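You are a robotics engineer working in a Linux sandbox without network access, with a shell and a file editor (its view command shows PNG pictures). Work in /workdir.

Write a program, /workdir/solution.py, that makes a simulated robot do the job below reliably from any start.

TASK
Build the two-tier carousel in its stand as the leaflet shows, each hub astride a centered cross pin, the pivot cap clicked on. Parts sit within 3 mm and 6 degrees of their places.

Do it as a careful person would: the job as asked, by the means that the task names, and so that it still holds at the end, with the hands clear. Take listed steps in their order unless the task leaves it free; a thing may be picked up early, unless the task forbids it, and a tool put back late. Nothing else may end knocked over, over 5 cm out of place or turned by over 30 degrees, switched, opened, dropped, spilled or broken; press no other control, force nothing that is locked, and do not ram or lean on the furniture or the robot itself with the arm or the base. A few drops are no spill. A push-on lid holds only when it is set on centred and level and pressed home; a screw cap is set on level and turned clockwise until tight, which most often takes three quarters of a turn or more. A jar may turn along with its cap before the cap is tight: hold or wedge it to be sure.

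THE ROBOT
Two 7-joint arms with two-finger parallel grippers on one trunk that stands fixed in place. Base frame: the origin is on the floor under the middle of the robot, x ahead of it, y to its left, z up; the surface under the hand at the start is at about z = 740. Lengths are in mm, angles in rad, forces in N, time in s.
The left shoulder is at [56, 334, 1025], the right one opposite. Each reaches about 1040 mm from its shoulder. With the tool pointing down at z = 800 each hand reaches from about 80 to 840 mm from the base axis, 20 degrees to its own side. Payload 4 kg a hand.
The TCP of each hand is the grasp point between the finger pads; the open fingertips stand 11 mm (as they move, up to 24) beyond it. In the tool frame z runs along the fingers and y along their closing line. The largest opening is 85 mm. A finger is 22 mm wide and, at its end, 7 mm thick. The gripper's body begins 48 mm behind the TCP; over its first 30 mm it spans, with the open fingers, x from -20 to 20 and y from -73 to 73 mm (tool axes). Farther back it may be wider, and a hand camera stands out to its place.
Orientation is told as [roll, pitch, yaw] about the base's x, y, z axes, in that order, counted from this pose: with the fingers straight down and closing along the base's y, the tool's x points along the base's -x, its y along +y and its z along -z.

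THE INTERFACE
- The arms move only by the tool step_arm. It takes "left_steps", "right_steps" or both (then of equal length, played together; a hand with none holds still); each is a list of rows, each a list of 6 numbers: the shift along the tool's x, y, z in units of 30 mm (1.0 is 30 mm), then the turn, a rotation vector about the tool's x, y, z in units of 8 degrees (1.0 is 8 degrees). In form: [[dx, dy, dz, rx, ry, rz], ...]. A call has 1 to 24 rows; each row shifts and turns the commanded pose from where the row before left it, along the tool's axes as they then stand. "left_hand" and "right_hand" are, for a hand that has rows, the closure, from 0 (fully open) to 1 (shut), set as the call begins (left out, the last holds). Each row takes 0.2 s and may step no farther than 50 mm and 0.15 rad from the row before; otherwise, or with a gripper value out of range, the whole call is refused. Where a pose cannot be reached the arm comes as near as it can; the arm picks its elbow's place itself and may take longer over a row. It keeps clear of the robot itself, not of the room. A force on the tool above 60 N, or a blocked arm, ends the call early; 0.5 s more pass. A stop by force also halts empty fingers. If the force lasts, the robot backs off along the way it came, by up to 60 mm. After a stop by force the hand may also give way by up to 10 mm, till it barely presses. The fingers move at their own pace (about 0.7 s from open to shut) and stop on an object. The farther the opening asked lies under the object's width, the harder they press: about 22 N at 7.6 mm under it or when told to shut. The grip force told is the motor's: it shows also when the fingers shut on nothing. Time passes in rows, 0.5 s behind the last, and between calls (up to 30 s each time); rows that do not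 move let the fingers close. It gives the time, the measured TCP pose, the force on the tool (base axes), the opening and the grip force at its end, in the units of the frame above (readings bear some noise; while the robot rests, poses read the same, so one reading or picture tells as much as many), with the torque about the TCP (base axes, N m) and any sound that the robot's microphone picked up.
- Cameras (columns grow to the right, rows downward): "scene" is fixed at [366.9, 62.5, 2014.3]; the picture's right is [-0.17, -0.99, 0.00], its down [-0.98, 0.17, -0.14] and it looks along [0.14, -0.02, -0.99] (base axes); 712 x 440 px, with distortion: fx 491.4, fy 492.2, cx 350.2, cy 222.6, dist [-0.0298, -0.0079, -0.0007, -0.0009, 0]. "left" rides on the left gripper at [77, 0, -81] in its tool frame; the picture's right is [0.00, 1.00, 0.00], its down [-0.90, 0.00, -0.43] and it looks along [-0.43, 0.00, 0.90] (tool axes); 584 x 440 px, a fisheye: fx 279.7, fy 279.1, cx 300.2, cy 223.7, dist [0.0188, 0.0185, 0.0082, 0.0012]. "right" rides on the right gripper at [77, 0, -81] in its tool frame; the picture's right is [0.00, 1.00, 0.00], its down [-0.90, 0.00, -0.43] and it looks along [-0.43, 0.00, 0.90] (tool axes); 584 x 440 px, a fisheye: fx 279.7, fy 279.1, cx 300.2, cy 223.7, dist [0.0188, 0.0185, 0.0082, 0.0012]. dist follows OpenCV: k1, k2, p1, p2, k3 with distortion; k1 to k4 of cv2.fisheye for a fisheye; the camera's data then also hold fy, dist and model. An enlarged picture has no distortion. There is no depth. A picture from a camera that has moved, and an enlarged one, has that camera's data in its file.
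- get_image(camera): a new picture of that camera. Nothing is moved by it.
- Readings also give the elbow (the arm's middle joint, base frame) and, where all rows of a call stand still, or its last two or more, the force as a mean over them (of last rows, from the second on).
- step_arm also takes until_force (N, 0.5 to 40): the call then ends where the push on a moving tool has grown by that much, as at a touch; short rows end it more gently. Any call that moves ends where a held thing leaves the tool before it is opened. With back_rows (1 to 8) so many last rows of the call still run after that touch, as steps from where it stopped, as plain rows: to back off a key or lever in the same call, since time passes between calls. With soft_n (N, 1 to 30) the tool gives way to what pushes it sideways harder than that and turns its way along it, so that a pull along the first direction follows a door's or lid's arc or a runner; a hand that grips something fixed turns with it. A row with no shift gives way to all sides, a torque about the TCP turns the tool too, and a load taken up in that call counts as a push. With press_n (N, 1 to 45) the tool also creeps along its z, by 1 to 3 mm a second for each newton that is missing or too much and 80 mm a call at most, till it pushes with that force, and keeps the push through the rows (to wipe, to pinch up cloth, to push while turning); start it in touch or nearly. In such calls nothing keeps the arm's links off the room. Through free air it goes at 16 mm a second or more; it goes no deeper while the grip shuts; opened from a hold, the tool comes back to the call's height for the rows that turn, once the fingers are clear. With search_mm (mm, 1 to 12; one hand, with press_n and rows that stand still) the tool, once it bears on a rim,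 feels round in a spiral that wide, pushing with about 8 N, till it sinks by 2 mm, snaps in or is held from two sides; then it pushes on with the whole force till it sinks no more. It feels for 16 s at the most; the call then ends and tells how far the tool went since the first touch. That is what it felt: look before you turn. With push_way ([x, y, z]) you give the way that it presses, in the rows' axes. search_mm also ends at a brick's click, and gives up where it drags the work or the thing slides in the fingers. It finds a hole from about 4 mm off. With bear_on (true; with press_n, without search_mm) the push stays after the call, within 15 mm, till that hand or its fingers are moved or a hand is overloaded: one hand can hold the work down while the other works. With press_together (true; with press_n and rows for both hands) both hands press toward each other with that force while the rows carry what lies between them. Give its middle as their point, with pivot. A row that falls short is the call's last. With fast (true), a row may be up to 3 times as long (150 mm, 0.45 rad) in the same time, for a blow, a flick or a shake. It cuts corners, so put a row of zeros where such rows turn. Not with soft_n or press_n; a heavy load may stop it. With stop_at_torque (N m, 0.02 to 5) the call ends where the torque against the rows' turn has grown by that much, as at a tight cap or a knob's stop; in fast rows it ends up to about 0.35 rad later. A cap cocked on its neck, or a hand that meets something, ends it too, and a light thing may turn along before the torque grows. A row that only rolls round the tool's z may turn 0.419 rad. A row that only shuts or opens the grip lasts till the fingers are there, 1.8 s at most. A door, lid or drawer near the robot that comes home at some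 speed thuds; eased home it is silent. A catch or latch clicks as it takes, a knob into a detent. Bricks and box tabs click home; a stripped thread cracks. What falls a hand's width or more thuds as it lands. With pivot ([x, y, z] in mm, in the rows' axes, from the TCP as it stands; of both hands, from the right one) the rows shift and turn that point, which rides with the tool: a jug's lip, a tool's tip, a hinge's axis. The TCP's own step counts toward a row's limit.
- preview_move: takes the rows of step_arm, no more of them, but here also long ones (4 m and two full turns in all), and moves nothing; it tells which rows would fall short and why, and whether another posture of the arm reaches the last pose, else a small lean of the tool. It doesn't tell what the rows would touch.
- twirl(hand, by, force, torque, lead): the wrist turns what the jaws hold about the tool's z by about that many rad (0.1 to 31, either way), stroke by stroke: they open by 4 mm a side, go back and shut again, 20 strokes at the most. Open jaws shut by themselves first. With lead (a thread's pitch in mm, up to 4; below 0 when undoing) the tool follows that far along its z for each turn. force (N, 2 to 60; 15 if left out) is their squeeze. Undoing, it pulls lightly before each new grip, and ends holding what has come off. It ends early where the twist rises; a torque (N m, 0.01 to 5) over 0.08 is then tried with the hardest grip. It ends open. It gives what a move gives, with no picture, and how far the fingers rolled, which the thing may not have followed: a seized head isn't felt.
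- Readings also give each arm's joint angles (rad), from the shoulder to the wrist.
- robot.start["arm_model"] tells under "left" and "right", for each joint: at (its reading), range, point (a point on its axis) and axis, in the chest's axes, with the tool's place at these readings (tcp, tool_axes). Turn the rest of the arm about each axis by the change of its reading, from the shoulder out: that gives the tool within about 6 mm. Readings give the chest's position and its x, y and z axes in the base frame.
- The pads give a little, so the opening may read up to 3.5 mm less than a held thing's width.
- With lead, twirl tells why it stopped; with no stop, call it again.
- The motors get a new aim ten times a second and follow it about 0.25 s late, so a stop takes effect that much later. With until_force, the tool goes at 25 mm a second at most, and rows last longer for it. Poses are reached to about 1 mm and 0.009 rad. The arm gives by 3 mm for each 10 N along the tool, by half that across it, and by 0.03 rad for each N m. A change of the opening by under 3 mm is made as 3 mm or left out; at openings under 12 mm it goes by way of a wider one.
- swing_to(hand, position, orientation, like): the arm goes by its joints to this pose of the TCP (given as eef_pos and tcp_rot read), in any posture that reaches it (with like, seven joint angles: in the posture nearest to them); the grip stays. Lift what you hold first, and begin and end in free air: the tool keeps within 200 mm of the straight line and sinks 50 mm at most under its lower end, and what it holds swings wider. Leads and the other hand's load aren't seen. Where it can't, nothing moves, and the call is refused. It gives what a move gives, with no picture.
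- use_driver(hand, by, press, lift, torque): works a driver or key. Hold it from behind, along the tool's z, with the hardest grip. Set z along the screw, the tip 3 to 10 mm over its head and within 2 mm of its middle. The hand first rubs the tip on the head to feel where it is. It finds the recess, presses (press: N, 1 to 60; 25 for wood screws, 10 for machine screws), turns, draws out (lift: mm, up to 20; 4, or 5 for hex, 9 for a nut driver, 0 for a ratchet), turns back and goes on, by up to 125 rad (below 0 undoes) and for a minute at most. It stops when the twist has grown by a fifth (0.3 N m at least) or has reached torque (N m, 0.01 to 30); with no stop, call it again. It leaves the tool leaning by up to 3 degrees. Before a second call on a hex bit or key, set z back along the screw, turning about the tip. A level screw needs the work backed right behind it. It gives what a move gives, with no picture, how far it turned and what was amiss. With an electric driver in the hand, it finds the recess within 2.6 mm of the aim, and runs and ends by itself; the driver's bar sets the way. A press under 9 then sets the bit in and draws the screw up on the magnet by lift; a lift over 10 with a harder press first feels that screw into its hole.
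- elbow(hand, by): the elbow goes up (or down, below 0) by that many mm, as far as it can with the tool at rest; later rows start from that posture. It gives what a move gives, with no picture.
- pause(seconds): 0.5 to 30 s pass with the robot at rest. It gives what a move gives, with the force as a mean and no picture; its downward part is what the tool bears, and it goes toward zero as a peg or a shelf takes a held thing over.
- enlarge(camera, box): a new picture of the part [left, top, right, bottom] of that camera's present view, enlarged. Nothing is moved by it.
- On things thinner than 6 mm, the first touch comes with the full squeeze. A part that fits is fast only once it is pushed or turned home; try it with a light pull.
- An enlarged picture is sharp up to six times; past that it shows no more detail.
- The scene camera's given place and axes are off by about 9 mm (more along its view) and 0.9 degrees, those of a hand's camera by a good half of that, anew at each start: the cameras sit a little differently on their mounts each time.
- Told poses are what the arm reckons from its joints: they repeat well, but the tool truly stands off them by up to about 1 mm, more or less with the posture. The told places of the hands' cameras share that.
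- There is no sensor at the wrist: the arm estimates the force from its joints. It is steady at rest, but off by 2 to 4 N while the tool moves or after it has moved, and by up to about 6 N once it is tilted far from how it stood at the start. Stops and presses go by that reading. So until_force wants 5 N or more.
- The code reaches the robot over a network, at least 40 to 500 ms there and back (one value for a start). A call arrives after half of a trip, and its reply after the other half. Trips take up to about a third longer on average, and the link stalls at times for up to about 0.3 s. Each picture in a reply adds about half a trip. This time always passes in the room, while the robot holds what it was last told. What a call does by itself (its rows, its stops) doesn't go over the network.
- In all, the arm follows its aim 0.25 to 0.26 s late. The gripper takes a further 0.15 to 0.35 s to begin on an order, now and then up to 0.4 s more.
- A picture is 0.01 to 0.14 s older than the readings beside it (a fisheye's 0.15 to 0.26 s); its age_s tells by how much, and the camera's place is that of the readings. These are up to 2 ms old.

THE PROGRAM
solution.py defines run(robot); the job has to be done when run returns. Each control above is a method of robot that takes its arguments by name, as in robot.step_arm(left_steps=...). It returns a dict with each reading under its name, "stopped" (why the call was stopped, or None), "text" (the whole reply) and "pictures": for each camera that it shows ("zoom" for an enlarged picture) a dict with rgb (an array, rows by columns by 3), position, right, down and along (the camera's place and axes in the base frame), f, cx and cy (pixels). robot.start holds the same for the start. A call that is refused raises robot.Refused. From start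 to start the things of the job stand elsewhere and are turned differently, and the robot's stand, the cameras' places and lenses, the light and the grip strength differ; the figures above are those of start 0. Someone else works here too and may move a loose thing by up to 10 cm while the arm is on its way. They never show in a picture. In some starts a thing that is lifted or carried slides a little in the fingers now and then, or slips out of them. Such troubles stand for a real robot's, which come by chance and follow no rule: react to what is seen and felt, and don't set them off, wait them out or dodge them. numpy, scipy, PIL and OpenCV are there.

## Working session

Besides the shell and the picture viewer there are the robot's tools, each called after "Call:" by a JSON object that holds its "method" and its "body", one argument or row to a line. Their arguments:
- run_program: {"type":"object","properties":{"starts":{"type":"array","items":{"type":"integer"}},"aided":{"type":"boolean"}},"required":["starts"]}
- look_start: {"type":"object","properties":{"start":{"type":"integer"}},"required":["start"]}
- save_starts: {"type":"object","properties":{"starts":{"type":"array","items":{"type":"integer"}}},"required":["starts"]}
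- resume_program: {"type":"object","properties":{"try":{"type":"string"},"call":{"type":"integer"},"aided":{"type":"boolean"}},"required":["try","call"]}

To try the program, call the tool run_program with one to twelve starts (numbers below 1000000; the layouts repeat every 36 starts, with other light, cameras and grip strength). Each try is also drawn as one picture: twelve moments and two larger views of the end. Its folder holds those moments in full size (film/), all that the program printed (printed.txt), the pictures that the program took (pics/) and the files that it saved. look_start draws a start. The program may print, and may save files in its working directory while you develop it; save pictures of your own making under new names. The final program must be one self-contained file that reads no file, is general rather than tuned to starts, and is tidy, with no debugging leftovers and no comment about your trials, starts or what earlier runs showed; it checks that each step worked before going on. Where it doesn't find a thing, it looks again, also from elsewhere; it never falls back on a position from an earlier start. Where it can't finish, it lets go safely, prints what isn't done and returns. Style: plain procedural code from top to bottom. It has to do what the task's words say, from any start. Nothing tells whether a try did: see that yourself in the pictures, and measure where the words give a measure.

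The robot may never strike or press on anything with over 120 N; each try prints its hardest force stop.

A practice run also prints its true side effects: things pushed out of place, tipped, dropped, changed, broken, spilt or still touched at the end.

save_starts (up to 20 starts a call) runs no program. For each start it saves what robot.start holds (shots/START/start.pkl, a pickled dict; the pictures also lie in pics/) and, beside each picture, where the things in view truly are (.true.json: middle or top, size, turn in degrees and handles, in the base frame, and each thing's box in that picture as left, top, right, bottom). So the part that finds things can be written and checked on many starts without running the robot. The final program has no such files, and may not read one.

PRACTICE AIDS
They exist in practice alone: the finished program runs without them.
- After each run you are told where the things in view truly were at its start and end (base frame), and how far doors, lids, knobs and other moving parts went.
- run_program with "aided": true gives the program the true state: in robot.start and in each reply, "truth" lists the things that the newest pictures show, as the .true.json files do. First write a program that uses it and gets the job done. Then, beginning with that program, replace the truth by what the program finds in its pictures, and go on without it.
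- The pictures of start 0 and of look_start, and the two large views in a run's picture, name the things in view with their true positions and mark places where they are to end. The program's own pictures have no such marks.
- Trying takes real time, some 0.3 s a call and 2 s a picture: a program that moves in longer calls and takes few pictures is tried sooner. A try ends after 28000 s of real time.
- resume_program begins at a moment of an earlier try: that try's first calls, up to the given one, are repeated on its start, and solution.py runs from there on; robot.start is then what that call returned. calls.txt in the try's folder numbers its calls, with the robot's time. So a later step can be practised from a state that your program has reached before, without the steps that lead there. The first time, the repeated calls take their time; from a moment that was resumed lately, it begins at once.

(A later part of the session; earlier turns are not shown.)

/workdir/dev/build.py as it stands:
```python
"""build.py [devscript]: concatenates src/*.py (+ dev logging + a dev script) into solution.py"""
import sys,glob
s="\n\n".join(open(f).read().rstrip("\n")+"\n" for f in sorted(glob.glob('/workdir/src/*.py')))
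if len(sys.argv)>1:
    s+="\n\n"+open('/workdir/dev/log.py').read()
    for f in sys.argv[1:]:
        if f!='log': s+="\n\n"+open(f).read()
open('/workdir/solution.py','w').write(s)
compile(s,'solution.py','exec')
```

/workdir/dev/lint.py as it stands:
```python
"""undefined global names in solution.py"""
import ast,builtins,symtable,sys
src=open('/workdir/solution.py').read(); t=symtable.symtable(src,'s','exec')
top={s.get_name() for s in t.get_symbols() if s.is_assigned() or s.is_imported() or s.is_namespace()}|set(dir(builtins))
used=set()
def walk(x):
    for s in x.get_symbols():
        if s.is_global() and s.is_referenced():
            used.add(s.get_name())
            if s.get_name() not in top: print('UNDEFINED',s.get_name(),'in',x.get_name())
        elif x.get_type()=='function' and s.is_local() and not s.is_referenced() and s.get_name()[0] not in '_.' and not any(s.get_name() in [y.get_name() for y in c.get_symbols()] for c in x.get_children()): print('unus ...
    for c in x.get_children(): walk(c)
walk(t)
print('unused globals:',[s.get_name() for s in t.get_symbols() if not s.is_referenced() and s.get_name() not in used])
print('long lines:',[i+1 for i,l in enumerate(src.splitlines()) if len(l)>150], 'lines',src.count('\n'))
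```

```bash
cd /workdir; sed -n 1,300p src/e_handle.py
```

```text
# ---------------------------------------------------------------- handling the parts

LEAN = math.radians(42)
WIDTHS = dict(pole=19.0, pin=6.0, hub=30.0, tray=62.0, partition=5.0, collar=32.0, cap=27.0)
ALONG_PIN = np.array([[0, 1, 0, 0], [0, 0, 1, 0], [1, 0, 0, 0], [0, 0, 0, 1.0]])
HOVER = 55.0
LET_GO = dict(pole=0.0, pin=21.5, hub=0.0, tray=0.0, partition=1.0, collar=0.5, cap=0.5)


def jaw_room(kind):
    return WIDTHS[kind] + (16 if kind in ("partition", "pin") else 20)


def spins(count):
    return [turn(z=2 * math.pi * k / count) for k in range(count)]


def pinch(kind, x, z, tilt=LEAN):
    """The tool's pose when the lowest corner of the fingers, shut on a part, is at x and z."""
    return shift(x, 0, z) @ lean(tilt) @ shift(-11 * np.sign(tilt), 0, -fingertip(WIDTHS[kind]))


def grasps(name):
    """The tool poses, in the part's frame, by which it can be held, each with a liking for it."""
    kind, pose = kind_of(name), parts[name]

    def deepest(z):
        return max(1.4, carry(pose, (0, 0, z))[2] - floor_under(kind, pose) - 0.8)

    if kind == "pole":
        down, depth = math.atan2(-pose[2, 1], -pose[2, 0]), 8.0 if job["upset"] else 3.6
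        return [(turn(z=down + roll) @ pinch(kind, -min(depth, deepest(z)), z, tilt), (1 - 2 * abs(abs(roll) - 0.4)) * (z / 95) ** 2)
                for roll in (0, 0.12, -0.12, 0.25, -0.25, 0.4, -0.4, 0.55, -0.55)
                for z, tilt in ((95, 0.785), (95, 0.68), (80, 0.9), (68, 1.0))]
    if kind == "pin":
        return [(end @ turn(z=roll) @ ALONG_PIN @ pinch(kind, x, -share * min(8.5, deepest(x * end[2, 2]))),
                 (1 - abs(roll)) * share ** 2 / (1 + abs(x + 7) / 3))
                for end in (np.eye(4), turn(y=math.pi)) for roll in (0, 0.2, -0.2, 0.35, -0.35) for x in (-2, -7, -13, -19) for share in (1, 0.65)]
    if kind == "partition":
        return [(spin @ pinch(kind, x - 5 * np.sign(tilt), 5, tilt), (1 - (x / 48) ** 2) * (1 - 0.3 * abs(tilt)))
                for spin in spins(2) for x in (0, 25, -25, 38, -38) for tilt in (0, 0.12, -0.12, 0.25, -0.25, 0.5, -0.5, 0.72, -0.72)]
    count, x, z = dict(hub=(4, -0.2, 18.0), tray=(4, -1.3, 6.5), collar=(24, 0, 5.2), cap=(24, 0, 2.7))[kind]
    return [(spin @ pinch(kind, x, z), 1.0) for spin in spins(count)]


def last_grasp(kind, grasp):
    """Where the tool is, in a part's frame, when that has gone all the way in. A pin is then held by its end."""
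    if kind == "pin":
        return shift(*-grasp[:3, 3]) @ grasp @ inv(lean(LEAN)) @ pinch(kind, -7 - LET_GO[kind], -8.5)
    return shift(z=LET_GO[kind]) @ grasp


def site(name):
    """Where a part belongs: the part that takes it, its possible poses on that, and its gates, which are the distances from
    there at which it has to enter something."""
    kind, number = kind_of(name), int((name.split() + [1])[1]) - 1
    hole = HOLES[number // 4 if kind == "partition" else number]
    if kind == "pole":
        return "socket", spins(2), [FOOT]
    if kind == "pin":
        rolls = (0, 0.35, -0.35, 0.7, -0.7)
        return "pole", [shift(z=hole) @ spin @ turn(x=roll) @ inv(ALONG_PIN) @ end for spin in spins(2) for roll in rolls
                        for end in (np.eye(4), turn(y=math.pi))], [PIN_HALF + POLE_R]
    if kind == "partition":
        slot = turn(z=(0, 2, 1, 3)[number % 4] * QUARTER) @ shift(SLOT_R, 0, TRAY_FLOOR + 25)
        return "tray %d" % (number // 4 + 1), [slot @ spin for spin in spins(2)], [TRAY_TOP - TRAY_FLOOR]
    if kind == "tray":
        hub = inv(parts["pole"]) @ parts["hub %d" % (number + 1)]
        seat = shift(*carry(hub, (0, 0, HUB_FLANGE))) @ turn(z=heading(hub))
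        return "pole", [seat @ spin for spin in spins(4)], [POLE_TOP - seat[2, 3], HUB_TOP - HUB_FLANGE]
    hub = hole + 3 - HUB_SLOT
    height, count = dict(hub=(hub, 2), collar=(hub + HUB_FLANGE + TRAY_FLOOR + 50, 24), cap=(POLE_TOP - CAP_BORE, 24))[kind]
    return "pole", [shift(z=height) @ spin for spin in spins(count)], [POLE_TOP - height] + [HUB_SLOT] * (kind == "hub")


def outward(kind, seat, in_hand):
    """The direction in which a held part comes away from its seat."""
    return seat[:3, 2] * (np.sign(inv(in_hand)[2, 3]) if kind == "pin" else 1)


def withdrawn(kind, seat, in_hand, back):
    """The tool's pose while the part that it holds is still that far from its seat."""
    return shift(*back * outward(kind, seat, in_hand)) @ seat @ inv(in_hand)


def backed_off(kind, pose, back):
    """The tool's pose when it has left a fitted part: straight up from a partition, otherwise along the fingers."""
    return shift(z=back) @ pose if kind == "partition" else pose @ shift(z=-back)


def placing_way(kind, seat, in_hand, gates):
    way = [withdrawn(kind, seat, in_hand, back) for back in np.linspace(gates[0] + 22, LET_GO[kind], 2 + int(gates[0] / 70))]
    return way + [backed_off(kind, way[-1], 50)]


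def taking_way(name, grasp):
    return [shift(z=HOVER) @ parts[name] @ grasp, parts[name] @ grasp]


def choose(name):
    """How well the better hand serves both for taking a part and for fitting it; that hand, its grasps, and a liking for each."""
    kind, (base, seats, gates) = kind_of(name), site(name)
    options, liking = map(np.array, zip(*grasps(name)))
    for failed in job.get("shunned", []):
        liking *= [0.2 if norm(gap(failed, parts[name] @ grasp)[3:]) < 0.5 else 1 for grasp in options]
    floor = floor_under(kind, parts[name])
    best = (0, None, None, None)
    for hand in HANDS:
        taking = postures(hand, [taking_way(name, grasp) for grasp in options], jaw_room(kind), (name, *HANDS), floor)[1]
        able = [k for k in np.argsort(-taking * liking)[:max(3, 170 // len(seats))] if taking[k] > 0]
        if able:
            ways = [placing_way(kind, parts[base] @ seat, inv(options[k]), gates) for k in able for seat in seats]
            placing = liking[able] * postures(hand, ways, jaw_room(kind), (name, *HANDS))[1].reshape(len(able), -1).max(1)
            merit = np.max(taking[able] * placing) * (1.0 if (hand == "left") == (parts[name][1, 3] > 0) else 0.6)
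            best = max(best, (merit, hand, options[able], placing), key=lambda choice: choice[0])
    return best


def plan_holes():
    """The socket takes the pole either way round; its frame is turned to the way that suits both the pole and the pins."""
    lying, merits = parts["pole"], []
    sockets = [parts["socket"], parts["socket"] @ turn(z=QUARTER)]
    for socket in sockets:
        parts.update(socket=socket, pole=socket)
        pins = min(choose("pin 1")[0], choose("pin 2")[0])
        parts["pole"] = lying
        merits.append(pins * choose("pole")[0] ** 0.5)
    parts["socket"] = sockets[np.argmax(merits)]


# ---------------------------------------------------------------- measuring at close range

PLAY = dict(socket=[2, 2, 0.7, 0.003, 0.003, 0.02], pole=[1.2, 1.2, 0.4, 0.005, 0.005, 0.01], tray=[1.5, 1.5, 1, 0.012, 0.012, 0.02])


def refit(kind, guess, views, spread, basis, others):
    """A fit near the guess, or one farther off where that is clearly better."""
    near = fit(kind, guess, views, spread, basis, others)
    far = fit(kind, guess, views, np.multiply(spread, 4), basis, others)
    if far[1] > near[1] + 0.03:
        far = fit(kind, far[0], views, spread, basis, others)
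    return far if far[1] > near[1] + 0.07 else near


def upsets(kind, pose):
    """Other poses in which a part that has fallen may lie and look much the same."""
    if kind == "partition":
        return [pose @ shift(-5 * end, 0, 7 * abs(end)) @ turn(y=0.125 * end) @ turn(x=side) for end in (0, 1, -1) for side in (0, 0.1, -0.1)]
    return [pose @ turn(z=roll) for roll in np.arange(-1.5, 1.6, 0.25) if kind == "pole"]


def levelled(name):
    """The base's axes at a part's telling features."""
    return shift(*focus(kind_of(name), parts[name])[0])


def neighbours(name, point):
    """The things that may hide some of a part from a camera that looks at this point."""
    return [(kind_of(other), pose) for other, pose in parts.items() if other != name and distance(MODELS[kind_of(other)], pose, point) < 150]


def measure(name, views, spread, basis=None, needed=SEEN, elsewhere=()):
    """Refits a part to the views, and tells whether it was seen there. It may also be at one of the poses listed elsewhere."""
    others = neighbours(name, carry(views[0]["tool"], (40, 0, -20)))
    results = [refit(kind_of(name), guess, views, spread, basis, others) for guess in [parts[name], *elsewhere]]
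    pose, support = max(results, key=lambda result: result[1] + 0.05 * (result is results[0]))
    if support > needed:
        displace(name, pose @ inv(parts[name]))
    return support > needed


def pads(hand):
    """A frame, in the tool's, between the finger pads and level with the held part."""
    name, in_hand = held[hand]
    return shift(z=fingertip(WIDTHS[kind_of(name)]) - 10) @ turn(y=math.atan2(in_hand[0, 2], in_hand[2, 2]))


def measure_load(hand, view):
    """Refits the held part in the hand, and tells whether it was seen there. A partition shows only its edge."""
    name, in_hand = held[hand]
    kind = kind_of(name)
    others = [(kind_of(other), inv(view["tool"]) @ parts[other]) for other in ("pole", "socket") if other in parts]
    spread = [0.01, 0.3, 0.01, 0.004, 0.0001, 0.004] if kind == "partition" else [0.6, 0.3, 1.5, 0.004, 0.015, 0.03 if kind == "pole" else 0.004]
    pose, support = refit(kind, in_hand, [dict(view, tool=np.eye(4), floor=-1000, load=[])], spread, pads(hand), others)
    if support > SEEN:
        held[hand] = (name, pose)
    return support > SEEN


def witness(hand):
    """The other hand looks from the side how a pin or a partition lies in the fingers, which their own camera sees end on."""
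    (name, in_hand), other = held[hand], other_hand(hand)
    kind, base, where = kind_of(name), site(name)[0], tool(hand)
    point = carry(where @ in_hand, (0, 0, -15 * (kind == "partition")))
    choices = list(product((0, math.pi), (0, 0.35, -0.35, 0.7, -0.7), (1.0, 1.2), (170, 280, 420)))
    bearing = math.atan2(where[1, 1], where[0, 1])
    try:
        begin(other, [[shift(*point) @ turn(z=bearing + side + aslant) @ lean(tilt) @ shift(z=-far)] for side, aslant, tilt, far in choices],
              np.array([math.exp(-abs(aslant) - far / 500) for _, aslant, _, far in choices]))
    except NoWay:
        return
    view = look(other, point, 90)
    seen, support = fit(kind_of(base), parts[base], [view], [1.5, 1.5, 1.5, 0.001, 0.001, 0.001], None, neighbours(base, point))
    if support > SEEN:
        view["tool"] = parts[base] @ inv(seen) @ view["tool"]
    pose, support = refit(kind, where @ in_hand, [view], [1.5, 0.05, 2.5, 0.001, 0.03, 0.001], where @ pads(hand), neighbours(name, point))
    if support > SEEN:
        held[hand] = (name, inv(where) @ pose)
    for posture in session["path"][-2::-1]:
        swing(other, posture)


def stereo(hand, point, radius, floor=0.0, reach=30, orbit=False):
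    """Two pictures of a point, from left and right of where the tool is; in an orbit the tool turns round the point."""
    def aside(share):
        return shift(*point) @ turn(z=0.17 * share) @ shift(*-point) @ aim[hand] if orbit else aim[hand] @ shift(y=reach * share)

    views = []
    for pose in [farthest(hand, [aside(side * k / 3) for k in (1, 2, 3)]) for side in (1, -1)]:
        move(hand, pose)
        views.append(look(hand, point, radius, floor))
    return views


def close_up(hand, name):
    """Two pictures of a part that lies under the fingers. They open wide for a partition, so that both its ends show."""
    kind, middle = kind_of(name), aim[hand]
    grip(hand, 85 if kind == "partition" else jaw_room(kind))
    views = stereo(hand, *focus(kind, parts[name]), floor_under(kind, parts[name]), 60 if kind == "pole" and job["upset"] else 30)
    move(hand, middle)
    grip(hand, jaw_room(kind))
    return views


# ---------------------------------------------------------------- taking and fitting a part

TRIES = [(0, 0, 0), (0, 0, 0), (1, 0, 0), (-1, 0, 0), (0, 0, 1), (0, 0, -1), (0, 0.8, 0), (0, -0.8, 0), (2, 0, 0), (-2, 0, 0), (0, 0, 2), (0, 0, -2)]


def take(hand, name, grasp):
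    """Shuts the fingers, which are round the part."""
    width = WIDTHS[kind_of(name)]
    offset = gap(tool(hand), parts[name] @ grasp)
    grip(hand, max(0.0, width - 10))
    if not -3.5 < now[hand + "_width"] - width < 1.5:
        raise Trouble("the fingers missed the %s" % name)
    opening[hand] = round(now[hand + "_width"])
    held[hand] = (name, shift(offset[0], 0, offset[2]) @ inv(grasp))
    del parts[name]
    fitted.pop(name, None)


def release(hand):
    name, in_hand = held.pop(hand)
    parts[name] = tool(hand) @ in_hand
    grip(hand, jaw_room(kind_of(name)))


def hover(name):
    """Brings open fingers over a loose part and measures it there. Returns the hand and its grasp."""
    kind = kind_of(name)
    if kind == "pole":
        plan_holes()
    best = choose(name)
    twin = max(other for other in parts if kind_of(other) == kind and other not in fitted)
    if best[0] < 0.1 and twin != name:
        parts[name], parts[twin] = parts[twin], parts[name]
        second = choose(name)
        if second[0] > 2 * best[0]:
            best = second
        else:
            parts[name], parts[twin] = parts[twin], parts[name]
    merit, hand, options, liking = best
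    if not merit:
        raise Lost("neither hand can take the %s to its place" % name)
    park(other_hand(hand))
    grip(hand, jaw_room(kind))
    ways = [taking_way(name, grasp) for grasp in options]
    grasp = options[begin(hand, ways, liking, skip=[name], floor=floor_under(kind, parts[name]))]
    views = close_up(hand, name)
    if job["upset"]:
        seen = ((kind not in ("pole", "pin") or trace(name, views))
                and measure(name, views, [2, 2, 1.5, 0.03, 0.03, 0.025], levelled(name), CLEARLY, upsets(kind, parts[name])))
    else:
        tilt = 0.02 if kind in ("partition", "pole") else 0.003
        seen = measure(name, views, [2, 2, 0.7, tilt, tilt, 0.025], levelled(name), CLEARLY)
    if not seen:
        raise Lost("the %s is not where it was" % name)
    return hand, grasp


def fetch(name):
    """Picks a loose part up. If it lies much otherwise than was thought, the grasp is chosen anew."""
    kind, expected = kind_of(name), parts[name]
    hand, grasp = hover(name)
    if np.any(np.abs(gap(expected, parts[name])) > [6, 6, 6, 0.15, 0.15, 0.15]):
        hand, grasp = hover(name)
    point, radius = focus(kind, parts[name])
    try:
        for height in (30, 0):
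```

```bash
cd /workdir; sed -n 301,600p src/e_handle.py; cat src/f_run.py; cat dev/log.py dev/r_drop2.py dev/r_res.py dev/show.sh
```

```text
            goal = shift(z=height) @ parts[name] @ grasp
            if move(hand, goal, 5, until_force=7) if height else settle(hand, goal):
                raise Trouble("the fingers met something at the %s" % name)
            view = look(hand, point, radius, floor_under(kind, parts[name]))
            if not measure(name, [view], [0.5, 0.5, 0.4, 0.003, 0.003, 0.005], levelled(name), SEEN if kind == "pole" else CLEARLY):
                raise Lost("the %s is no longer under the fingers" % name)
        job.update(hand=hand, origin=parts[name], grasp=last_grasp(kind, grasp))
        take(hand, name, grasp)
    except Trouble:
        job["shunned"].append(aim[hand])
        grip(hand, jaw_room(kind))
        move(hand, shift(z=HOVER) @ aim[hand])
        raise
    if move(hand, shift(z=25) @ aim[hand], 4, until_force=15):
        raise Trouble("the %s did not come up freely" % name)
    move(hand, farthest(hand, [shift(z=HOVER * k / 3) @ aim[hand] for k in (1, 2, 3)]), 15)


def seat_of(name):
    base, seats, _ = site(name)
    return parts[base] @ seats[job["seat"]]


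def target(hand, back):
    """The tool's pose while its load is still that far from its seat."""
    name, in_hand = held[hand]
    return withdrawn(kind_of(name), seat_of(name), in_hand, back)


def way_out(name):
    return outward(kind_of(name), seat_of(name), inv(job["grasp"]))


def still_out(hand, name):
    """How far a part, held or not, is from its seat."""
    pose = tool(hand) @ held[hand][1] if hand in held else parts[name]
    ends = [(-55, 0, 0), (55, 0, 0)] if kind_of(name) == "partition" else [(0, 0, 0)]
    return max((carry(pose, ends) - carry(seat_of(name), ends)) @ way_out(name))


def sight(hand, twice=False):
    """Looks at the held part and at what takes it, and refits both. A tray hides the pole till it is on it."""
    name, in_hand = held[hand]
    kind, (base, _, gates) = kind_of(name), site(name)
    hiding = kind == "tray" and still_out(hand, name) > gates[0] - 30
    height, radius = dict(pole=(0, 75), partition=(-10, 120), tray=(25, 65)).get(kind, (0, 55))
    point = carry(tool(hand) @ in_hand, (0, 0, height))
    views = stereo(hand, point, radius, orbit=kind == "tray") if twice and not hiding else [look(hand, point, radius)]
    if not measure_load(hand, views[-1]) and kind != "partition":
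        raise Trouble("the %s is not seen in the hand" % name)
    if not hiding:
        views = [dict(view, load=[(kind, view["tool"] @ held[hand][1])]) for view in views]
        if not measure(base, views, np.multiply(PLAY[kind_of(base)], 1 if twice else 0.35)) and twice and kind != "tray":
            raise Trouble("the %s is not where it was" % base)


def line_up(hand, gate):
    """Lines the held part up by sight in front of a gate."""
    name = held[hand][0]
    if move(hand, target(hand, gate + 20), 5, until_force=10):
        raise Trouble("the %s sticks on its way in" % name)
    sight(hand, twice=gate == site(name)[2][0] or kind_of(name) == "tray")
    move(hand, target(hand, gate + 12))


def enter(hand, gate):
    """Feeds the held part through a gate; where it catches, it backs off, looks again and tries a little aside."""
    name = held[hand][0]
    kind = kind_of(name)
    for number, (ahead, across, spin) in enumerate(sorted(TRIES, key=lambda step: kind == "pole" and any(step[:2]))):
        in_hand = held[hand][1]
        closing = in_hand[1, :3]
        aside = shift(*ahead * np.cross(closing, (0, 0, 1)) + across * closing) @ turn(z=spin * dict(pole=0.05, partition=0.004).get(kind, 0.02))
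        if not settle(hand, target(hand, gate + 2.5) @ in_hand @ aside @ inv(in_hand)):
            move(hand, target(hand, max(gate - 5.5, 0)) @ in_hand @ aside @ inv(in_hand), 1.2, until_force=7)
        sight(hand)
        if still_out(hand, name) < gate - 3.5:
            held[hand] = (name, held[hand][1] @ inv(aside))
            return
        move(hand, shift(*8 * way_out(name)) @ aim[hand], 4)
        if number == 1 and kind in ("pin", "partition"):
            witness(hand)
        line_up(hand, gate)
    if kind == "hub" and gate == HUB_SLOT:
        held[hand] = (name, held[hand][1] @ turn(z=QUARTER))
    raise Trouble("the %s does not go in" % name)


def present(hand):
    """Takes the held part to where it starts on its way in."""
    name, in_hand = held[hand]
    kind, (base, seats, gates) = kind_of(name), site(name)
    job["seat"] = begin(hand, [placing_way(kind, parts[base] @ seat, in_hand, gates) for seat in seats])


def feed(hand):
    """Takes the held part through each gate that is still ahead, feeds it in as far as it can be held, and lets it go."""
    name = held[hand][0]
    kind, (base, _, gates) = kind_of(name), site(name)
    for gate in gates:
        if still_out(hand, name) > gate - 3.5:
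            line_up(hand, gate)
            enter(hand, gate)
    short = max(0, (carry(seat_of(name), job["grasp"][:3, 3]) - target(hand, 0)[:3, 3]) @ way_out(name))
    if still_out(hand, name) > short + 10:
        move(hand, target(hand, short + 6), 5, until_force=10)
    move(hand, target(hand, short), 1.5, until_force=7)
    sight(hand)
    if still_out(hand, name) > short + dict(pole=15, tray=6, partition=12, collar=10, cap=6).get(kind, 2.5):
        raise Trouble("the %s does not go home" % name)
    release(hand)
    fitted[name] = base


def misfit(hand, name):
    """Stands back from a part that is let go at its place, and measures how far off its seat it is.

    It counts in mm along the way in, in twos of mm across it, where the seat guides the part, and in twos of degrees.
    """
    kind, (base, _, gates) = kind_of(name), site(name)
    grip(hand, jaw_room(kind))
    for back in (50, 75, 40):
        move(hand, backed_off(kind, parts[name] @ job["grasp"], back), 5, until_force=10)
        views = close_up(hand, name)
        measure(base, views, PLAY[kind_of(base)])
        caught = [shift(*gate * way_out(name)) @ seat_of(name) for gate in gates if gate < 25]
        caught += [seat_of(name) @ shift(z=11 * abs(end)) @ turn(y=0.2 * end) for end in (0, 1, -1) if kind == "partition"]
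        if measure(name, views, [0.25 if kind == "partition" else 1, 1, 1.5, 0.012, 0.012, 0.015], elsewhere=caught):
            offset = gap(seat_of(name), parts[name]) * [0.5, 0.5, 1, 29, 29, 29]
            offset[2] = offset[2] if kind == "pin" else max(0, offset[2] - 0.7)
            return np.abs(offset).max()
    del fitted[name]
    raise Lost("the %s is not seen in its place" % name)


def regrasp(hand, name):
    """Takes a part anew that is part way in; a pin, by its end."""
    goal = parts[name] @ job["grasp"]
    if move(hand, backed_off(kind_of(name), goal, 6), 5, until_force=8) or settle(hand, goal):
        raise Trouble("the fingers met something at the %s" % name)
    take(hand, name, job["grasp"])


def withdraw(hand):
    """Draws the held part out of what takes it."""
    name = held[hand][0]
    if "seat" in job:
        left = site(name)[2][0] + 22 - still_out(hand, name)
        if left > 2 and move(hand, shift(*left * way_out(name)) @ aim[hand], 5, until_force=15):
            raise Trouble("the %s does not come out again" % name)


def put_back(hand):
    """Sets the held part down where it was taken from."""
    place = job["origin"] @ inv(held[hand][1])
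    begin(hand, [[shift(z=HOVER) @ place]])
    move(hand, shift(z=20) @ place, 5, until_force=7)
    measure_load(hand, look(hand, *focus(kind_of(held[hand][0]), tool(hand) @ held[hand][1])))
    move(hand, shift(z=0.5) @ job["origin"] @ inv(held[hand][1]), 3, until_force=7)
    release(hand)
    move(hand, shift(z=HOVER) @ aim[hand])


def recover():
    """After a mishap: gets the held part clear of the carousel, and looks again where the stand is."""
    hand = job.get("hand")
    if hand in held:
        withdraw(hand)
        if kind_of(held[hand][0]) == "partition":
            witness(hand)
        else:
            put_back(hand)
    if job.pop("seat", None) is not None:
        refind_stand()


def is_lost(name, trouble):
    """Whether a part has to be searched for. One that slipped over its place, or over where it lay, is first looked for there."""
    if not isinstance(trouble, Slip):
        return isinstance(trouble, Lost)
    if "seat" in job:
        parts[name], fitted[name] = parts[name] if kind_of(name) == "pin" else seat_of(name), site(name)[0]
    elif norm(parts[name][:2, 3] - job["origin"][:2, 3]) < 30:
        parts[name] = job["origin"]
    else:
        return True
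    return False


def install(name):
    """Takes a part to its place and sees that it sits there. After a mishap it goes on from wherever the part then is."""
    job.clear()
    job.update(upset=False, shunned=[])
    allowed, lost = 1.3 if kind_of(name) == "pin" else 2.2, False
    for _ in range(12):
        if lost:
            refind(name)
        try:
            lost = False
            if name not in fitted:
                recover()
                if not held:
                    fetch(name)
                present(job["hand"])
            elif misfit(job["hand"], name) < allowed:
                return
            else:
                allowed = min(3.0, allowed + 0.2)
                regrasp(job["hand"], name)
            feed(job["hand"])
        except Trouble as trouble:
            print("Trouble: %s." % trouble)
            job["upset"], lost = True, is_lost(name, trouble)
    raise Trouble("the %s could not be fitted" % name)


def press_cap():
    """Presses the cap straight down with shut fingers, harder each time, till it clicks."""
    top = shift(*carry(parts["cap"], (0, 0, CAP_TOP + 35)))
    choices = list(product(spins(12), (0.0, 0.12, 0.25)))
    ways = [[top @ spin @ lean(tilt) @ shift(z=-fingertip(6))] for spin, tilt in choices]
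    liking = np.array([1 - 2 * tilt for _, tilt in choices])
    hand = handier(ways, liking)
    above = ways[begin(hand, ways, liking)][0]
    grip(hand, 0)
    for force in (25, 35, 45):
        move(hand, shift(z=-31) @ above, 8, until_force=8)
        call("step_arm", **{hand + "_steps": [[0.0] * 6] * 8}, press_n=force, push_way=(-above[2, :3]).tolist())
        move(hand, shift(z=40) @ aim[hand])
        aim[hand] = tool(hand)
        if job["clicked"]:
            return
    raise Trouble("the cap does not click on")


def connect(robot):
    now.update(robot.start)
    session.update({"robot": robot, "at rest": True, "lenses": robot.start["pictures"]})
    for hand in HANDS:
        learn_arm(hand, robot.start)
        aim[hand], opening[hand], mount_error[hand] = tool(hand), 85.0, np.zeros(6)
# ---------------------------------------------------------------- the job

STEPS = ["pole", "pin 1", "hub 1", "tray 1", "partition 1", "partition 2", "partition 3", "partition 4", "collar 1",
         "pin 2", "hub 2", "tray 2", "partition 5", "partition 6", "partition 7", "partition 8", "collar 2", "cap"]


def stand_clear():
    """Sets down what is still held, and takes both hands away."""
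    for hand in HANDS:
        try:
            if hand in held:
                withdraw(hand)
                put_back(hand)
        except Trouble:
            if hand in held:
                move(hand, shift(z=-300) @ aim[hand], 5, until_force=7)
                release(hand)
                move(hand, aim[hand] @ shift(z=-50))
        try:
            park(hand)
        except Trouble as trouble:
            print("Trouble: %s." % trouble)


def run(robot):
    connect(robot)
    left = list(STEPS)
    try:
        survey()
        while left:
            install(left[0])
            left.pop(0)
        press_cap()
        print("The carousel is built.")
    except Trouble as trouble:
        print("Stopped: %s. Not done: %s." % (trouble, ", ".join(left + ["the cap's click"])))
    stand_clear()
import pickle as _pickle, time as _time
np.set_printoptions(suppress=True, precision=2, linewidth=170)
_LOG = open("log.txt", "a")
_DEV = dict(n=0, views=0, fits=0)
def say(*a):
    _LOG.write(" ".join(map(str, a)) + "\n"); _LOG.flush()
_print = print
def print(*a):
    say("PRINT", *a)
    if not str(a[0]).startswith("Trouble"): _print(*a)
def desc(T):
    return f"{np.round(T[:3,3],2)} rpy {np.round(Rotation.from_matrix(T[:3,:3]).as_euler('xyz',degrees=True),2)}"
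_call = call
def call(control, **a):
    try: r = _call(control, **a)
    except session["robot"].Refused as e:
        say("  REFUSED", control, e); _DEV["n"] += 1; raise
    except Slip as e:
        _DEV["n"] += 1; say(f"  #{_DEV['n']} t{now['time']:.0f} SLIP in {control}", e, desc(parts[str(e).split(" slipped")[0][4:]]), now["text"].splitlines()[-1][:150]); raise
    _DEV["n"] += 1
    if control == "swing_to" and np.abs(joints(a["hand"]) - a["like"]).max() > 0.3: say("  POSTURE DIFFERS", np.array(a["like"]))
    h = a.get("hand") or a.get("camera") or ("left" if "left_steps" in a else "right" if "right_steps" in a else _DEV.get("h", "right")); _DEV["h"] = h
    o = {k: v for k, v in a.items() if k not in ("hand", "camera", "position", "orientation", "like", h + "_steps", "seconds")}
    if control == "pause": say(f"  #{_DEV['n']} pause miss", gap(aim[h], tool(h)) * [1,1,1,57.3,57.3,57.3], "F", now[h+'_force'])
    elif control != "enlarge":
        say(f"  #{_DEV['n']} t{now['time']:.0f} {control[:5]} {h[0]} n{len(a.get(h + '_steps', []))} {o or ''} p{now[h+'_eef_pos']} F{now[h+'_force']} M{now[h+'_moment']} w{now[h+'_width']} q{np.round(joints(h),2)}", r or "", now.get("sound", "") or "")
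        pass
    extra = [l for l in now["text"].splitlines() if not l.startswith(("left_", "right_", "chest", "time", "stopped in row", "left joints", "right joints"))]
    if extra and control not in ("enlarge", "get_image"): say("     text:", " | ".join(extra))
    return r
def pack(v):
    return dict(v, image=cv2.imencode(".png", np.round(np.exp(v["image"]) - 12).astype(np.uint8))[1])
_look = look
def look(*a, **k):
    v = _look(*a, **k); v["id"] = _DEV["n"]
    _pickle.dump(pack(v), open(f"v{v['id']:04d}.pkl", "wb"))
    return v
def snapshot(tag):
    _pickle.dump(dict(n=_DEV["n"], parts=parts, held=held, fitted=fitted, job=job, aim=aim, opening=opening, arms=arms, furniture=furniture, mount_error=mount_error,
                      session={k: v for k, v in session.items() if k != "robot"}), open(f"s_{tag}.pkl", "wb"))
    say("SNAPSHOT", tag, "call", _DEV["n"])
def restore(robot, path):
    s = _pickle.load(open(path, "rb")); _DEV["n"] = s["n"]; now.update(robot.start); session.update(s["session"], robot=robot)
    fitted.update(s.get("fitted", {})); job.update(s.get("job", {}))
    for k in ("parts", "held", "aim", "opening", "arms", "mount_error"): globals()[k].update(s[k])
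    furniture[:] = s["furniture"]
_fit = refit
def refit(kind, guess, views, spread, basis=None, others=()):
    t = _time.time(); pose, support = _fit(kind, guess, views, spread, basis, others)
    if _DEV.get("fitlog", True):
        _DEV["fits"] += 1; ids = [v.get("id") for v in views]; inhand = np.allclose(views[0]["tool"], np.eye(4))
        b = guess if basis is None else basis
        say(f"   fit{_DEV['fits']} {kind}{' INHAND' if inhand else ''} v{ids} s={support:.2f} d={np.round(gap(b, pose @ inv(guess) @ b) * [1,1,1,57.3,57.3,57.3], 2)} {desc(pose)} {_time.time()-t:.1f}s")
        _pickle.dump(dict(kind=kind, guess=guess, pose=pose, ids=ids, spread=spread, basis=basis, others=others, inhand=inhand, support=support, floor=views[0]["floor"], mount=dict(mount_error)), open(f"f{_DEV['fits']:04d}.pkl", "wb"))
    return pose, support
_survey = survey
def survey():
    _DEV["fitlog"] = False; t = _time.time(); _survey(); _DEV["fitlog"] = True
    say("survey took", round(_time.time() - t), "mount", {h: np.round(m * [1,1,1,57.3,57.3,57.3], 2) for h, m in mount_error.items()})
    for n, p in parts.items(): say("   ", n, desc(p))
    snapshot("survey")

def _traced(f):
    def g(*a, **k):
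        say(">>", f.__name__, *[x for x in a if isinstance(x, (str, float))])
        try: r = f(*a, **k)
        except Trouble as e:
            if not hasattr(e, "told"): say("TROUBLE in", f.__name__, e); e.told = 1; _DEV["tr"] = _DEV.get("tr", 0) + 1; snapshot("trouble%d" % _DEV["tr"])
            raise
        if f.__name__ == "misfit": say("RESULT", a[1], round(r, 2), gap(seat_of(a[1]), parts[a[1]]) * [1, 1, 1, 57.3, 57.3, 57.3])
        if f.__name__ == "refind": say("REFOUND", a[0], desc(parts[a[0]]))
        if f.__name__ == "fetch": snapshot(a[0].replace(" ", "") + "_held")
        return r
    return g
for _n in "hover search fetch present enter feed misfit regrasp withdraw put_back refind refind_stand witness recover press_cap".split(): globals()[_n] = _traced(globals()[_n])
_install = install
def install(name):
    say("=====", name); _install(name); snapshot(name.replace(" ", ""))
_sightings = sightings
def sightings(kinds, resting, *a):
    r = _sightings(kinds, resting, *a)
    say("  sightings", kinds, round(resting[2, 3]), [(np.round(f[kinds[0]][0][:2, 3]).tolist(), round(clearness(f), 2)) for f in r]); return r
_trace = trace
def trace(name, views):
    r = _trace(name, views); say("  trace", r, desc(parts[name])); return r
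_move = move
_dropped = set()
_R = None
DROP = lambda name: not name.startswith("partition") or name[-1] in "257"
def aside(name): return np.zeros(3)
def move(hand, goal, pace=25.0, **o):
    import sys
    global _R
    _R = _R or np.random.default_rng(int(abs(now["left_eef_pos"][0]) * 10))
    if hand in held and sys._getframe(1).f_code.co_name == "fetch" and pace == 15 and held[hand][0] not in _dropped and DROP(held[hand][0]):
        name = held[hand][0]; _dropped.add(name)
        h = _R.uniform(0, 40); _move(hand, shift(*aside(name) + [0, 0, h]) @ aim[hand], 15)
        name, in_hand = held.pop(hand); opening[hand] = WIDTHS[kind_of(name)] + 3.5
        rows = [(gap(aim[hand], shift(z=5) @ aim[hand]) / ROW_UNITS).tolist()] * 5
        call("step_arm", **{hand + "_steps": rows, hand + "_hand": 1 - opening[hand] / 85}); aim[hand] = shift(z=25) @ aim[hand]
        parts[name] = tool(hand) @ in_hand; say("DROP", name, "from", round(25 + h))
        raise Slip("the %s was dropped" % name)
    return _move(hand, goal, pace, **o)
def run(robot):
    restore(robot, "/workdir/runs/021_start15/s_trouble2.pkl")
    name = "pin 1"
    parts[name] = job["origin"]; held.clear()
    furniture.extend((PIN_RESTS, parts[n]) for n in ("pin 1", "pin 2"))
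    global fetch
    _f = fetch
    def fetch(n):
        if n == name: job["upset"] = True
        _f(n)
    try:
        for n in ["pin 1", "pin 2"]:
            install(n)
    except Trouble as t: _print("FAILED", t)
#!/bin/bash
# show.sh RUN FROM [TO]: log lines without joints/moments
sed -n "/$2/,/${3:-NEVER}/p" /workdir/runs/$1/log.txt | sed -E 's/ q\[[^]]*\]//; s/ M\[[^]]*\]//; s/ [0-9.]+s$//; s/\{.until_force.: /uf/; s/ +/ /g; s/\{.(right|left)_hand.: ([0-9.]{1,4})[0-9]*\}/g\2/' | sed -E "s/ stopped in row ([0-9]+) .*as much as was asked.*/ TOUCH\1/" | grep -v -e " pause " -e "text: .*joints allow a turn[^|]*|  *stopped in row.*" -e "text: .*TOUCH" | cut -c1-190
```

```bash
cd /workdir; cp -r src src_old024; python3 dev/build.py log; python3 dev/lint.py | grep -v unused | head; wc -l solution.py; nproc; free -g | head -2; df -h /workdir | tail -1; du -sh runs
```

```text
long lines: [1578, 1581, 1585, 1587, 1598, 1612, 1613, 1627, 1634] lines 1644
1644 solution.py
2
               total        used        free      shared  buff/cache   available
Mem:               3           0           3           0           0           3
/dev/vda        252G  8.7G   73G  11% /
7.1G	runs
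```

Call:
{"method": "run_program", "body": {
  "starts": [36,38,41,43,46,48]
}}

```text
start 36: the program ran to its end; ended at 1540 s after 1079 calls; force stops 0; side effects: none; picture: runs/025_start36/film.png
truly, at the start (base frame, mm): carousel stand middle [530.0, 46.0, 768.0], turned 164.0 degrees; carousel pole middle [823.0, -237.0, 781.0], turned 3.0 degrees; cross pin middle [723.0, -421.0, 775.0], turned -87.0 degrees; tray hub middle [731.0, -125.0, 778.0], turned -87.0 degrees; carousel tray middle [481.0, 442.0, 753.0], turned -121.0 degrees; tray partition middle [765.0, 486.0, 771.0], turned 0.0 degrees; tray partition middle [765.0, 450.0, 771.0], turned 0.0 degrees; tray partition middle [765.0, 414.0, 771.0], turned 0.0 degrees; tray partition middle [765.0, 378.0, 771.0], turned 0.0 degrees; retaining collar middle [740.0, -271.0, 769.0], turned -87.0 degrees; cross pin middle [763.0, -418.0, 775.0], turned -87.0 degrees; tray hub middle [736.0, -197.0, 778.0], turned -87.0 degrees; carousel tray middle [481.0, -360.0, 753.0], turned 20.0 degrees; tray partition middle [765.0, 342.0, 771.0], turned 0.0 degrees; tray partition middle [765.0, 306.0, 771.0], turned 0.0 degrees; tray partition middle [765.0, 270.0, 771.0], turned 0.0 degrees
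truly, at the end (base frame, mm): carousel stand middle [531.0, 46.0, 768.0], turned 164.0 degrees; carousel pole middle [531.0, 46.0, 913.0], turned 164.0 degrees; cross pin middle [531.0, 46.0, 835.0], turned -15.0 degrees; tray hub middle [531.0, 46.0, 849.0], turned -105.0 degrees; carousel tray middle [531.0, 47.0, 860.0], turned -15.0 degrees; tray partition middle [454.0, 68.0, 876.0], turned -15.0 degrees; tray partition middle [607.0, 26.0, 876.0], turned 165.0 degrees; tray partition middle [510.0, -30.0, 877.0], turned 75.0 degrees; tray partition middle [551.0, 123.0, 876.0], turned -105.0 degrees; retaining collar middle [531.0, 46.0, 910.0], turned -54.0 degrees; cross pin middle [531.0, 46.0, 975.0], turned -16.0 degrees; tray hub middle [531.0, 46.0, 989.0], turned -106.0 degrees; carousel tray middle [531.0, 46.0, 1000.0], turned 74.0 degrees; tray partition middle [510.0, -30.0, 1017.0], turned -106.0 degrees; tray partition middle [553.0, 122.0, 1015.0], turned -106.0 degrees; tray partition middle [607.0, 25.0, 1016.0], turned -16.0 degrees
The carousel is built.

start 38: the program ran to its end; ended at 1461 s after 1088 calls; force stops 0; side effects: none; picture: runs/025_start38/film.png
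truly, at the start (base frame, mm): carousel stand middle [364.0, -95.0, 768.0], turned -41.0 degrees; carousel pole middle [671.0, -375.0, 781.0], turned -5.0 degrees; cross pin middle [545.0, -542.0, 775.0], turned -95.0 degrees; tray hub middle [597.0, -250.0, 778.0], turned -95.0 degrees; carousel tray middle [335.0, 274.0, 753.0], turned 125.0 degrees; tray partition middle [615.0, 336.0, 771.0], turned 0.0 degrees; tray partition middle [615.0, 300.0, 771.0], turned 0.0 degrees; tray partition middle [615.0, 264.0, 771.0], turned 0.0 degrees; tray partition middle [615.0, 228.0, 771.0], turned 0.0 degrees; retaining collar middle [584.0, -397.0, 769.0], turned -95.0 degrees; cross pin middle [585.0, -546.0, 775.0], turned -95.0 degrees; tray hub middle [590.0, -323.0, 778.0], turned -95.0 degrees; carousel tray middle [340.0, -408.0, 753.0], turned -91.0 degrees; tray partition middle [615.0, 192.0, 771.0], turned 0.0 degrees; tray partition middle [615.0, 156.0, 771.0], turned 0.0 degrees; tray partition middle [615.0, 120.0, 771.0], turned 0.0 degrees
truly, at the end (base frame, mm): carousel stand middle [365.0, -95.0, 768.0], turned -41.0 degrees; carousel pole middle [365.0, -95.0, 913.0], turned -41.0 degrees; cross pin middle [365.0, -95.0, 835.0], turned -41.0 degrees; tray hub middle [365.0, -95.0, 849.0], turned -130.0 degrees; carousel tray middle [365.0, -95.0, 860.0], turned 140.0 degrees; tray partition middle [305.0, -43.0, 876.0], turned 140.0 degrees; tray partition middle [426.0, -145.0, 876.0], turned -40.0 degrees; tray partition middle [314.0, -156.0, 877.0], turned -130.0 degrees; tray partition middle [417.0, -33.0, 876.0], turned 50.0 degrees; retaining collar middle [365.0, -95.0, 910.0], turned -59.0 degrees; cross pin middle [363.0,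 -94.0, 975.0], turned -41.0 degrees; tray hub middle [365.0, -95.0, 989.0], turned -131.0 degrees; carousel tray middle [366.0, -95.0, 1000.0], turned 49.0 degrees; tray partition middle [426.0, -147.0, 1016.0], turned -41.0 degrees; tray partition middle [306.0, -43.0, 1016.0], turned -41.0 degrees; tray partition middle [417.0, -35.0, 1015.0], turned 49.0 degrees
The carousel is built.

start 41: the program ran to its end; ended at 1418 s after 1086 calls; force stops 0; side effects: none; picture: runs/025_start41/film.png
truly, at the start (base frame, mm): carousel stand middle [424.0, 64.0, 768.0], turned 91.0 degrees; carousel pole middle [775.0, -262.0, 781.0], turned 0.0 degrees; cross pin middle [665.0, -440.0, 775.0], turned -90.0 degrees; tray hub middle [690.0, -145.0, 778.0], turned -90.0 degrees; carousel tray middle [404.0, 404.0, 753.0], turned -37.0 degrees; tray partition middle [715.0, 436.0, 771.0], turned 0.0 degrees; tray partition middle [715.0, 400.0, 771.0], turned 0.0 degrees; tray partition middle [715.0, 364.0, 771.0], turned 0.0 degrees; tray partition middle [715.0, 328.0, 771.0], turned 0.0 degrees; retaining collar middle [690.0, -292.0, 769.0], turned -90.0 degrees; cross pin middle [705.0, -440.0, 775.0], turned -90.0 degrees; tray hub middle [690.0, -218.0, 778.0], turned -90.0 degrees; carousel tray middle [414.0, -407.0, 753.0], turned -109.0 degrees; tray partition middle [715.0, 292.0, 771.0], turned 0.0 degrees; tray partition middle [715.0, 256.0, 771.0], turned 0.0 degrees; tray partition middle [715.0, 220.0, 771.0], turned 0.0 degrees
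truly, at the end (base frame, mm): carousel stand middle [424.0, 64.0, 768.0], turned 91.0 degrees; carousel pole middle [424.0, 64.0, 913.0], turned -179.0 degrees; cross pin middle [425.0, 64.0, 835.0], turned -179.0 degrees; tray hub middle [424.0, 64.0, 849.0], turned -90.0 degrees; carousel tray middle [425.0, 63.0, 860.0], turned 90.0 degrees; tray partition middle [346.0, 63.0, 876.0], turned -180.0 degrees; tray partition middle [505.0, 64.0, 876.0], turned 0.0 degrees; tray partition middle [425.0, -16.0, 876.0], turned -90.0 degrees; tray partition middle [424.0, 143.0, 877.0], turned -90.0 degrees; retaining collar middle [424.0, 64.0, 910.0], turned -57.0 degrees; cross pin middle [424.0, 64.0, 975.0], turned 1.0 degrees; tray hub middle [424.0, 64.0, 989.0], turned -89.0 degrees; carousel tray middle [424.0, 64.0, 1000.0], turned -89.0 degrees; tray partition middle [423.0, 143.0, 1016.0], turned -89.0 degrees; tray partition middle [425.0, -17.0, 1016.0], turned -89.0 degrees; tray partition middle [344.0, 63.0, 1016.0], turned 1.0 degrees
The carousel is built.

start 43: the program ran to its end; ended at 1712 s after 1068 calls; force stops 0; side effects: none; picture: runs/025_start43/film.png
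truly, at the start (base frame, mm): carousel stand middle [414.0, -157.0, 768.0], turned 81.0 degrees; carousel pole middle [780.0, -404.0, 781.0], turned -2.0 degrees; cross pin middle [664.0, -577.0, 775.0], turned -92.0 degrees; tray hub middle [700.0, -283.0, 778.0], turned -92.0 degrees; carousel tray middle [439.0, 162.0, 753.0], turned 165.0 degrees; tray partition middle [733.0, 285.0, 771.0], turned -5.0 degrees; tray partition middle [730.0, 249.0, 771.0], turned -5.0 degrees; tray partition middle [727.0, 213.0, 771.0], turned -5.0 degrees; tray partition middle [724.0, 178.0, 771.0], turned -5.0 degrees; retaining collar middle [694.0, -430.0, 769.0], turned -92.0 degrees; cross pin middle [704.0, -579.0, 775.0], turned -92.0 degrees; tray hub middle [697.0, -356.0, 778.0], turned -92.0 degrees; carousel tray middle [462.0, -492.0, 753.0], turned -101.0 degrees; tray partition middle [721.0, 142.0, 771.0], turned -5.0 degrees; tray partition middle [718.0, 106.0, 771.0], turned -5.0 degrees; tray partition middle [716.0, 70.0, 771.0], turned -5.0 degrees
truly, at the end (base frame, mm): carousel stand middle [415.0, -157.0, 768.0], turned 81.0 degrees; carousel pole middle [415.0, -157.0, 913.0], turned -9.0 degrees; cross pin middle [414.0, -157.0, 835.0], turned -9.0 degrees; tray hub middle [415.0, -157.0, 849.0], turned -99.0 degrees; carousel tray middle [415.0, -157.0, 860.0], turned 171.0 degrees; tray partition middle [338.0, -144.0, 876.0], turned -9.0 degrees; tray partition middle [494.0, -169.0, 876.0], turned -9.0 degrees; tray partition middle [402.0, -234.0, 877.0], turned -99.0 degrees; tray partition middle [428.0, -79.0, 876.0], turned -99.0 degrees; retaining collar middle [415.0, -157.0, 910.0], turned -43.0 degrees; cross pin middle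 [415.0, -157.0, 975.0], turned -9.0 degrees; tray hub middle [415.0, -157.0, 989.0], turned 81.0 degrees; carousel tray middle [415.0, -158.0, 1000.0], turned -99.0 degrees; tray partition middle [337.0, -146.0, 1016.0], turned -9.0 degrees; tray partition middle [494.0, -170.0, 1016.0], turned -9.0 degrees; tray partition middle [403.0, -236.0, 1016.0], turned -99.0 degrees
The carousel is built.

start 46: the program ran to its end; ended at 1434 s after 1071 calls; force stops 0; side effects: none; picture: runs/025_start46/film.png
truly, at the start (base frame, mm): carousel stand middle [508.0, -75.0, 768.0], turned 68.0 degrees; carousel pole middle [825.0, -312.0, 781.0], turned 0.0 degrees; cross pin middle [715.0, -490.0, 775.0], turned -90.0 degrees; tray hub middle [740.0, -195.0, 778.0], turned -90.0 degrees; carousel tray middle [491.0, 281.0, 753.0], turned 0.0 degrees; tray partition middle [784.0, 382.0, 771.0], turned -5.0 degrees; tray partition middle [781.0, 346.0, 771.0], turned -5.0 degrees; tray partition middle [778.0, 310.0, 771.0], turned -5.0 degrees; tray partition middle [774.0, 274.0, 771.0], turned -5.0 degrees; retaining collar middle [740.0, -342.0, 769.0], turned -90.0 degrees; cross pin middle [755.0, -490.0, 775.0], turned -90.0 degrees; tray hub middle [740.0, -268.0, 778.0], turned -90.0 degrees; carousel tray middle [494.0, -466.0, 753.0], turned 68.0 degrees; tray partition middle [771.0, 238.0, 771.0], turned -5.0 degrees; tray partition middle [768.0, 202.0, 771.0], turned -5.0 degrees; tray partition middle [765.0, 167.0, 771.0], turned -5.0 degrees
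truly, at the end (base frame, mm): carousel stand middle [508.0, -75.0, 768.0], turned 68.0 degrees; carousel pole middle [508.0, -75.0, 913.0], turned 158.0 degrees; cross pin middle [508.0, -75.0, 835.0], turned -22.0 degrees; tray hub middle [508.0, -76.0, 849.0], turned -113.0 degrees; carousel tray middle [508.0, -76.0, 860.0], turned -113.0 degrees; tray partition middle [581.0, -107.0, 876.0], turned -23.0 degrees; tray partition middle [435.0, -46.0, 876.0], turned -23.0 degrees; tray partition middle [538.0, -3.0, 877.0], turned -113.0 degrees; tray partition middle [477.0, -148.0, 876.0], turned -113.0 degrees; retaining collar middle [508.0, -76.0, 910.0], turned -60.0 degrees; cross pin middle [509.0, -75.0, 975.0], turned -22.0 degrees; tray hub middle [508.0, -75.0, 989.0], turned -112.0 degrees; carousel tray middle [509.0, -75.0, 1000.0], turned 158.0 degrees; tray partition middle [436.0, -45.0, 1016.0], turned -22.0 degrees; tray partition middle [583.0, -105.0, 1016.0], turned -22.0 degrees; tray partition middle [479.0, -148.0, 1016.0], turned -113.0 degrees
The carousel is built.

start 48: the program ran to its end; ended at 1431 s after 1099 calls; force stops 0; side effects: none; picture: runs/025_start48/film.png
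truly, at the start (base frame, mm): carousel stand middle [455.0, -25.0, 768.0], turned -17.0 degrees; carousel pole middle [778.0, -200.0, 781.0], turned 1.0 degrees; cross pin middle [671.0, -379.0, 775.0], turned -89.0 degrees; tray hub middle [692.0, -84.0, 778.0], turned -89.0 degrees; carousel tray middle [418.0, 483.0, 753.0], turned 63.0 degrees; tray partition middle [716.0, 483.0, 771.0], turned 0.0 degrees; tray partition middle [716.0, 447.0, 771.0], turned 0.0 degrees; tray partition middle [717.0, 411.0, 771.0], turned 0.0 degrees; tray partition middle [717.0, 375.0, 771.0], turned 0.0 degrees; retaining collar middle [694.0, -231.0, 769.0], turned -89.0 degrees; cross pin middle [711.0, -379.0, 775.0], turned -89.0 degrees; tray hub middle [693.0, -157.0, 778.0], turned -89.0 degrees; carousel tray middle [440.0, -350.0, 753.0], turned 149.0 degrees; tray partition middle [717.0, 339.0, 771.0], turned 0.0 degrees; tray partition middle [717.0, 303.0, 771.0], turned 0.0 degrees; tray partition middle [717.0, 267.0, 771.0], turned 0.0 degrees
truly, at the end (base frame, mm): carousel stand middle [456.0, -25.0, 768.0], turned -17.0 degrees; carousel pole middle [456.0, -25.0, 913.0], turned 163.0 degrees; tray hub middle [456.0, -25.0, 849.0], turned -107.0 degrees; carousel tray middle [457.0, -24.0, 860.0], turned 73.0 degrees; tray partition middle [382.0, -1.0, 876.0], turned -17.0 degrees; tray partition middle [533.0, -48.0, 876.0], turned -17.0 degrees; tray partition middle [433.0, -101.0, 877.0], turned -107.0 degrees; tray partition middle [480.0, 51.0, 876.0], turned -107.0 degrees; retaining collar middle [456.0, -25.0, 910.0], turned -79.0 degrees; tray hub middle [456.0, -25.0, 989.0], turned -107.0 degrees; carousel tray middle [456.0, -24.0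, 1000.0], turned 73.0 degrees; tray partition middle [531.0, -47.0, 1016.0], turned -17.0 degrees; tray partition middle [380.0, -1.0, 1016.0], turned -17.0 degrees; tray partition middle [479.0, 52.0, 1015.0], turned -107.0 degrees; tray partition middle [434.0, -99.0, 1018.0], turned -107.0 degrees; retaining collar middle [456.0, -25.0, 1050.0], turned -51.0 degrees
The carousel is built.
```

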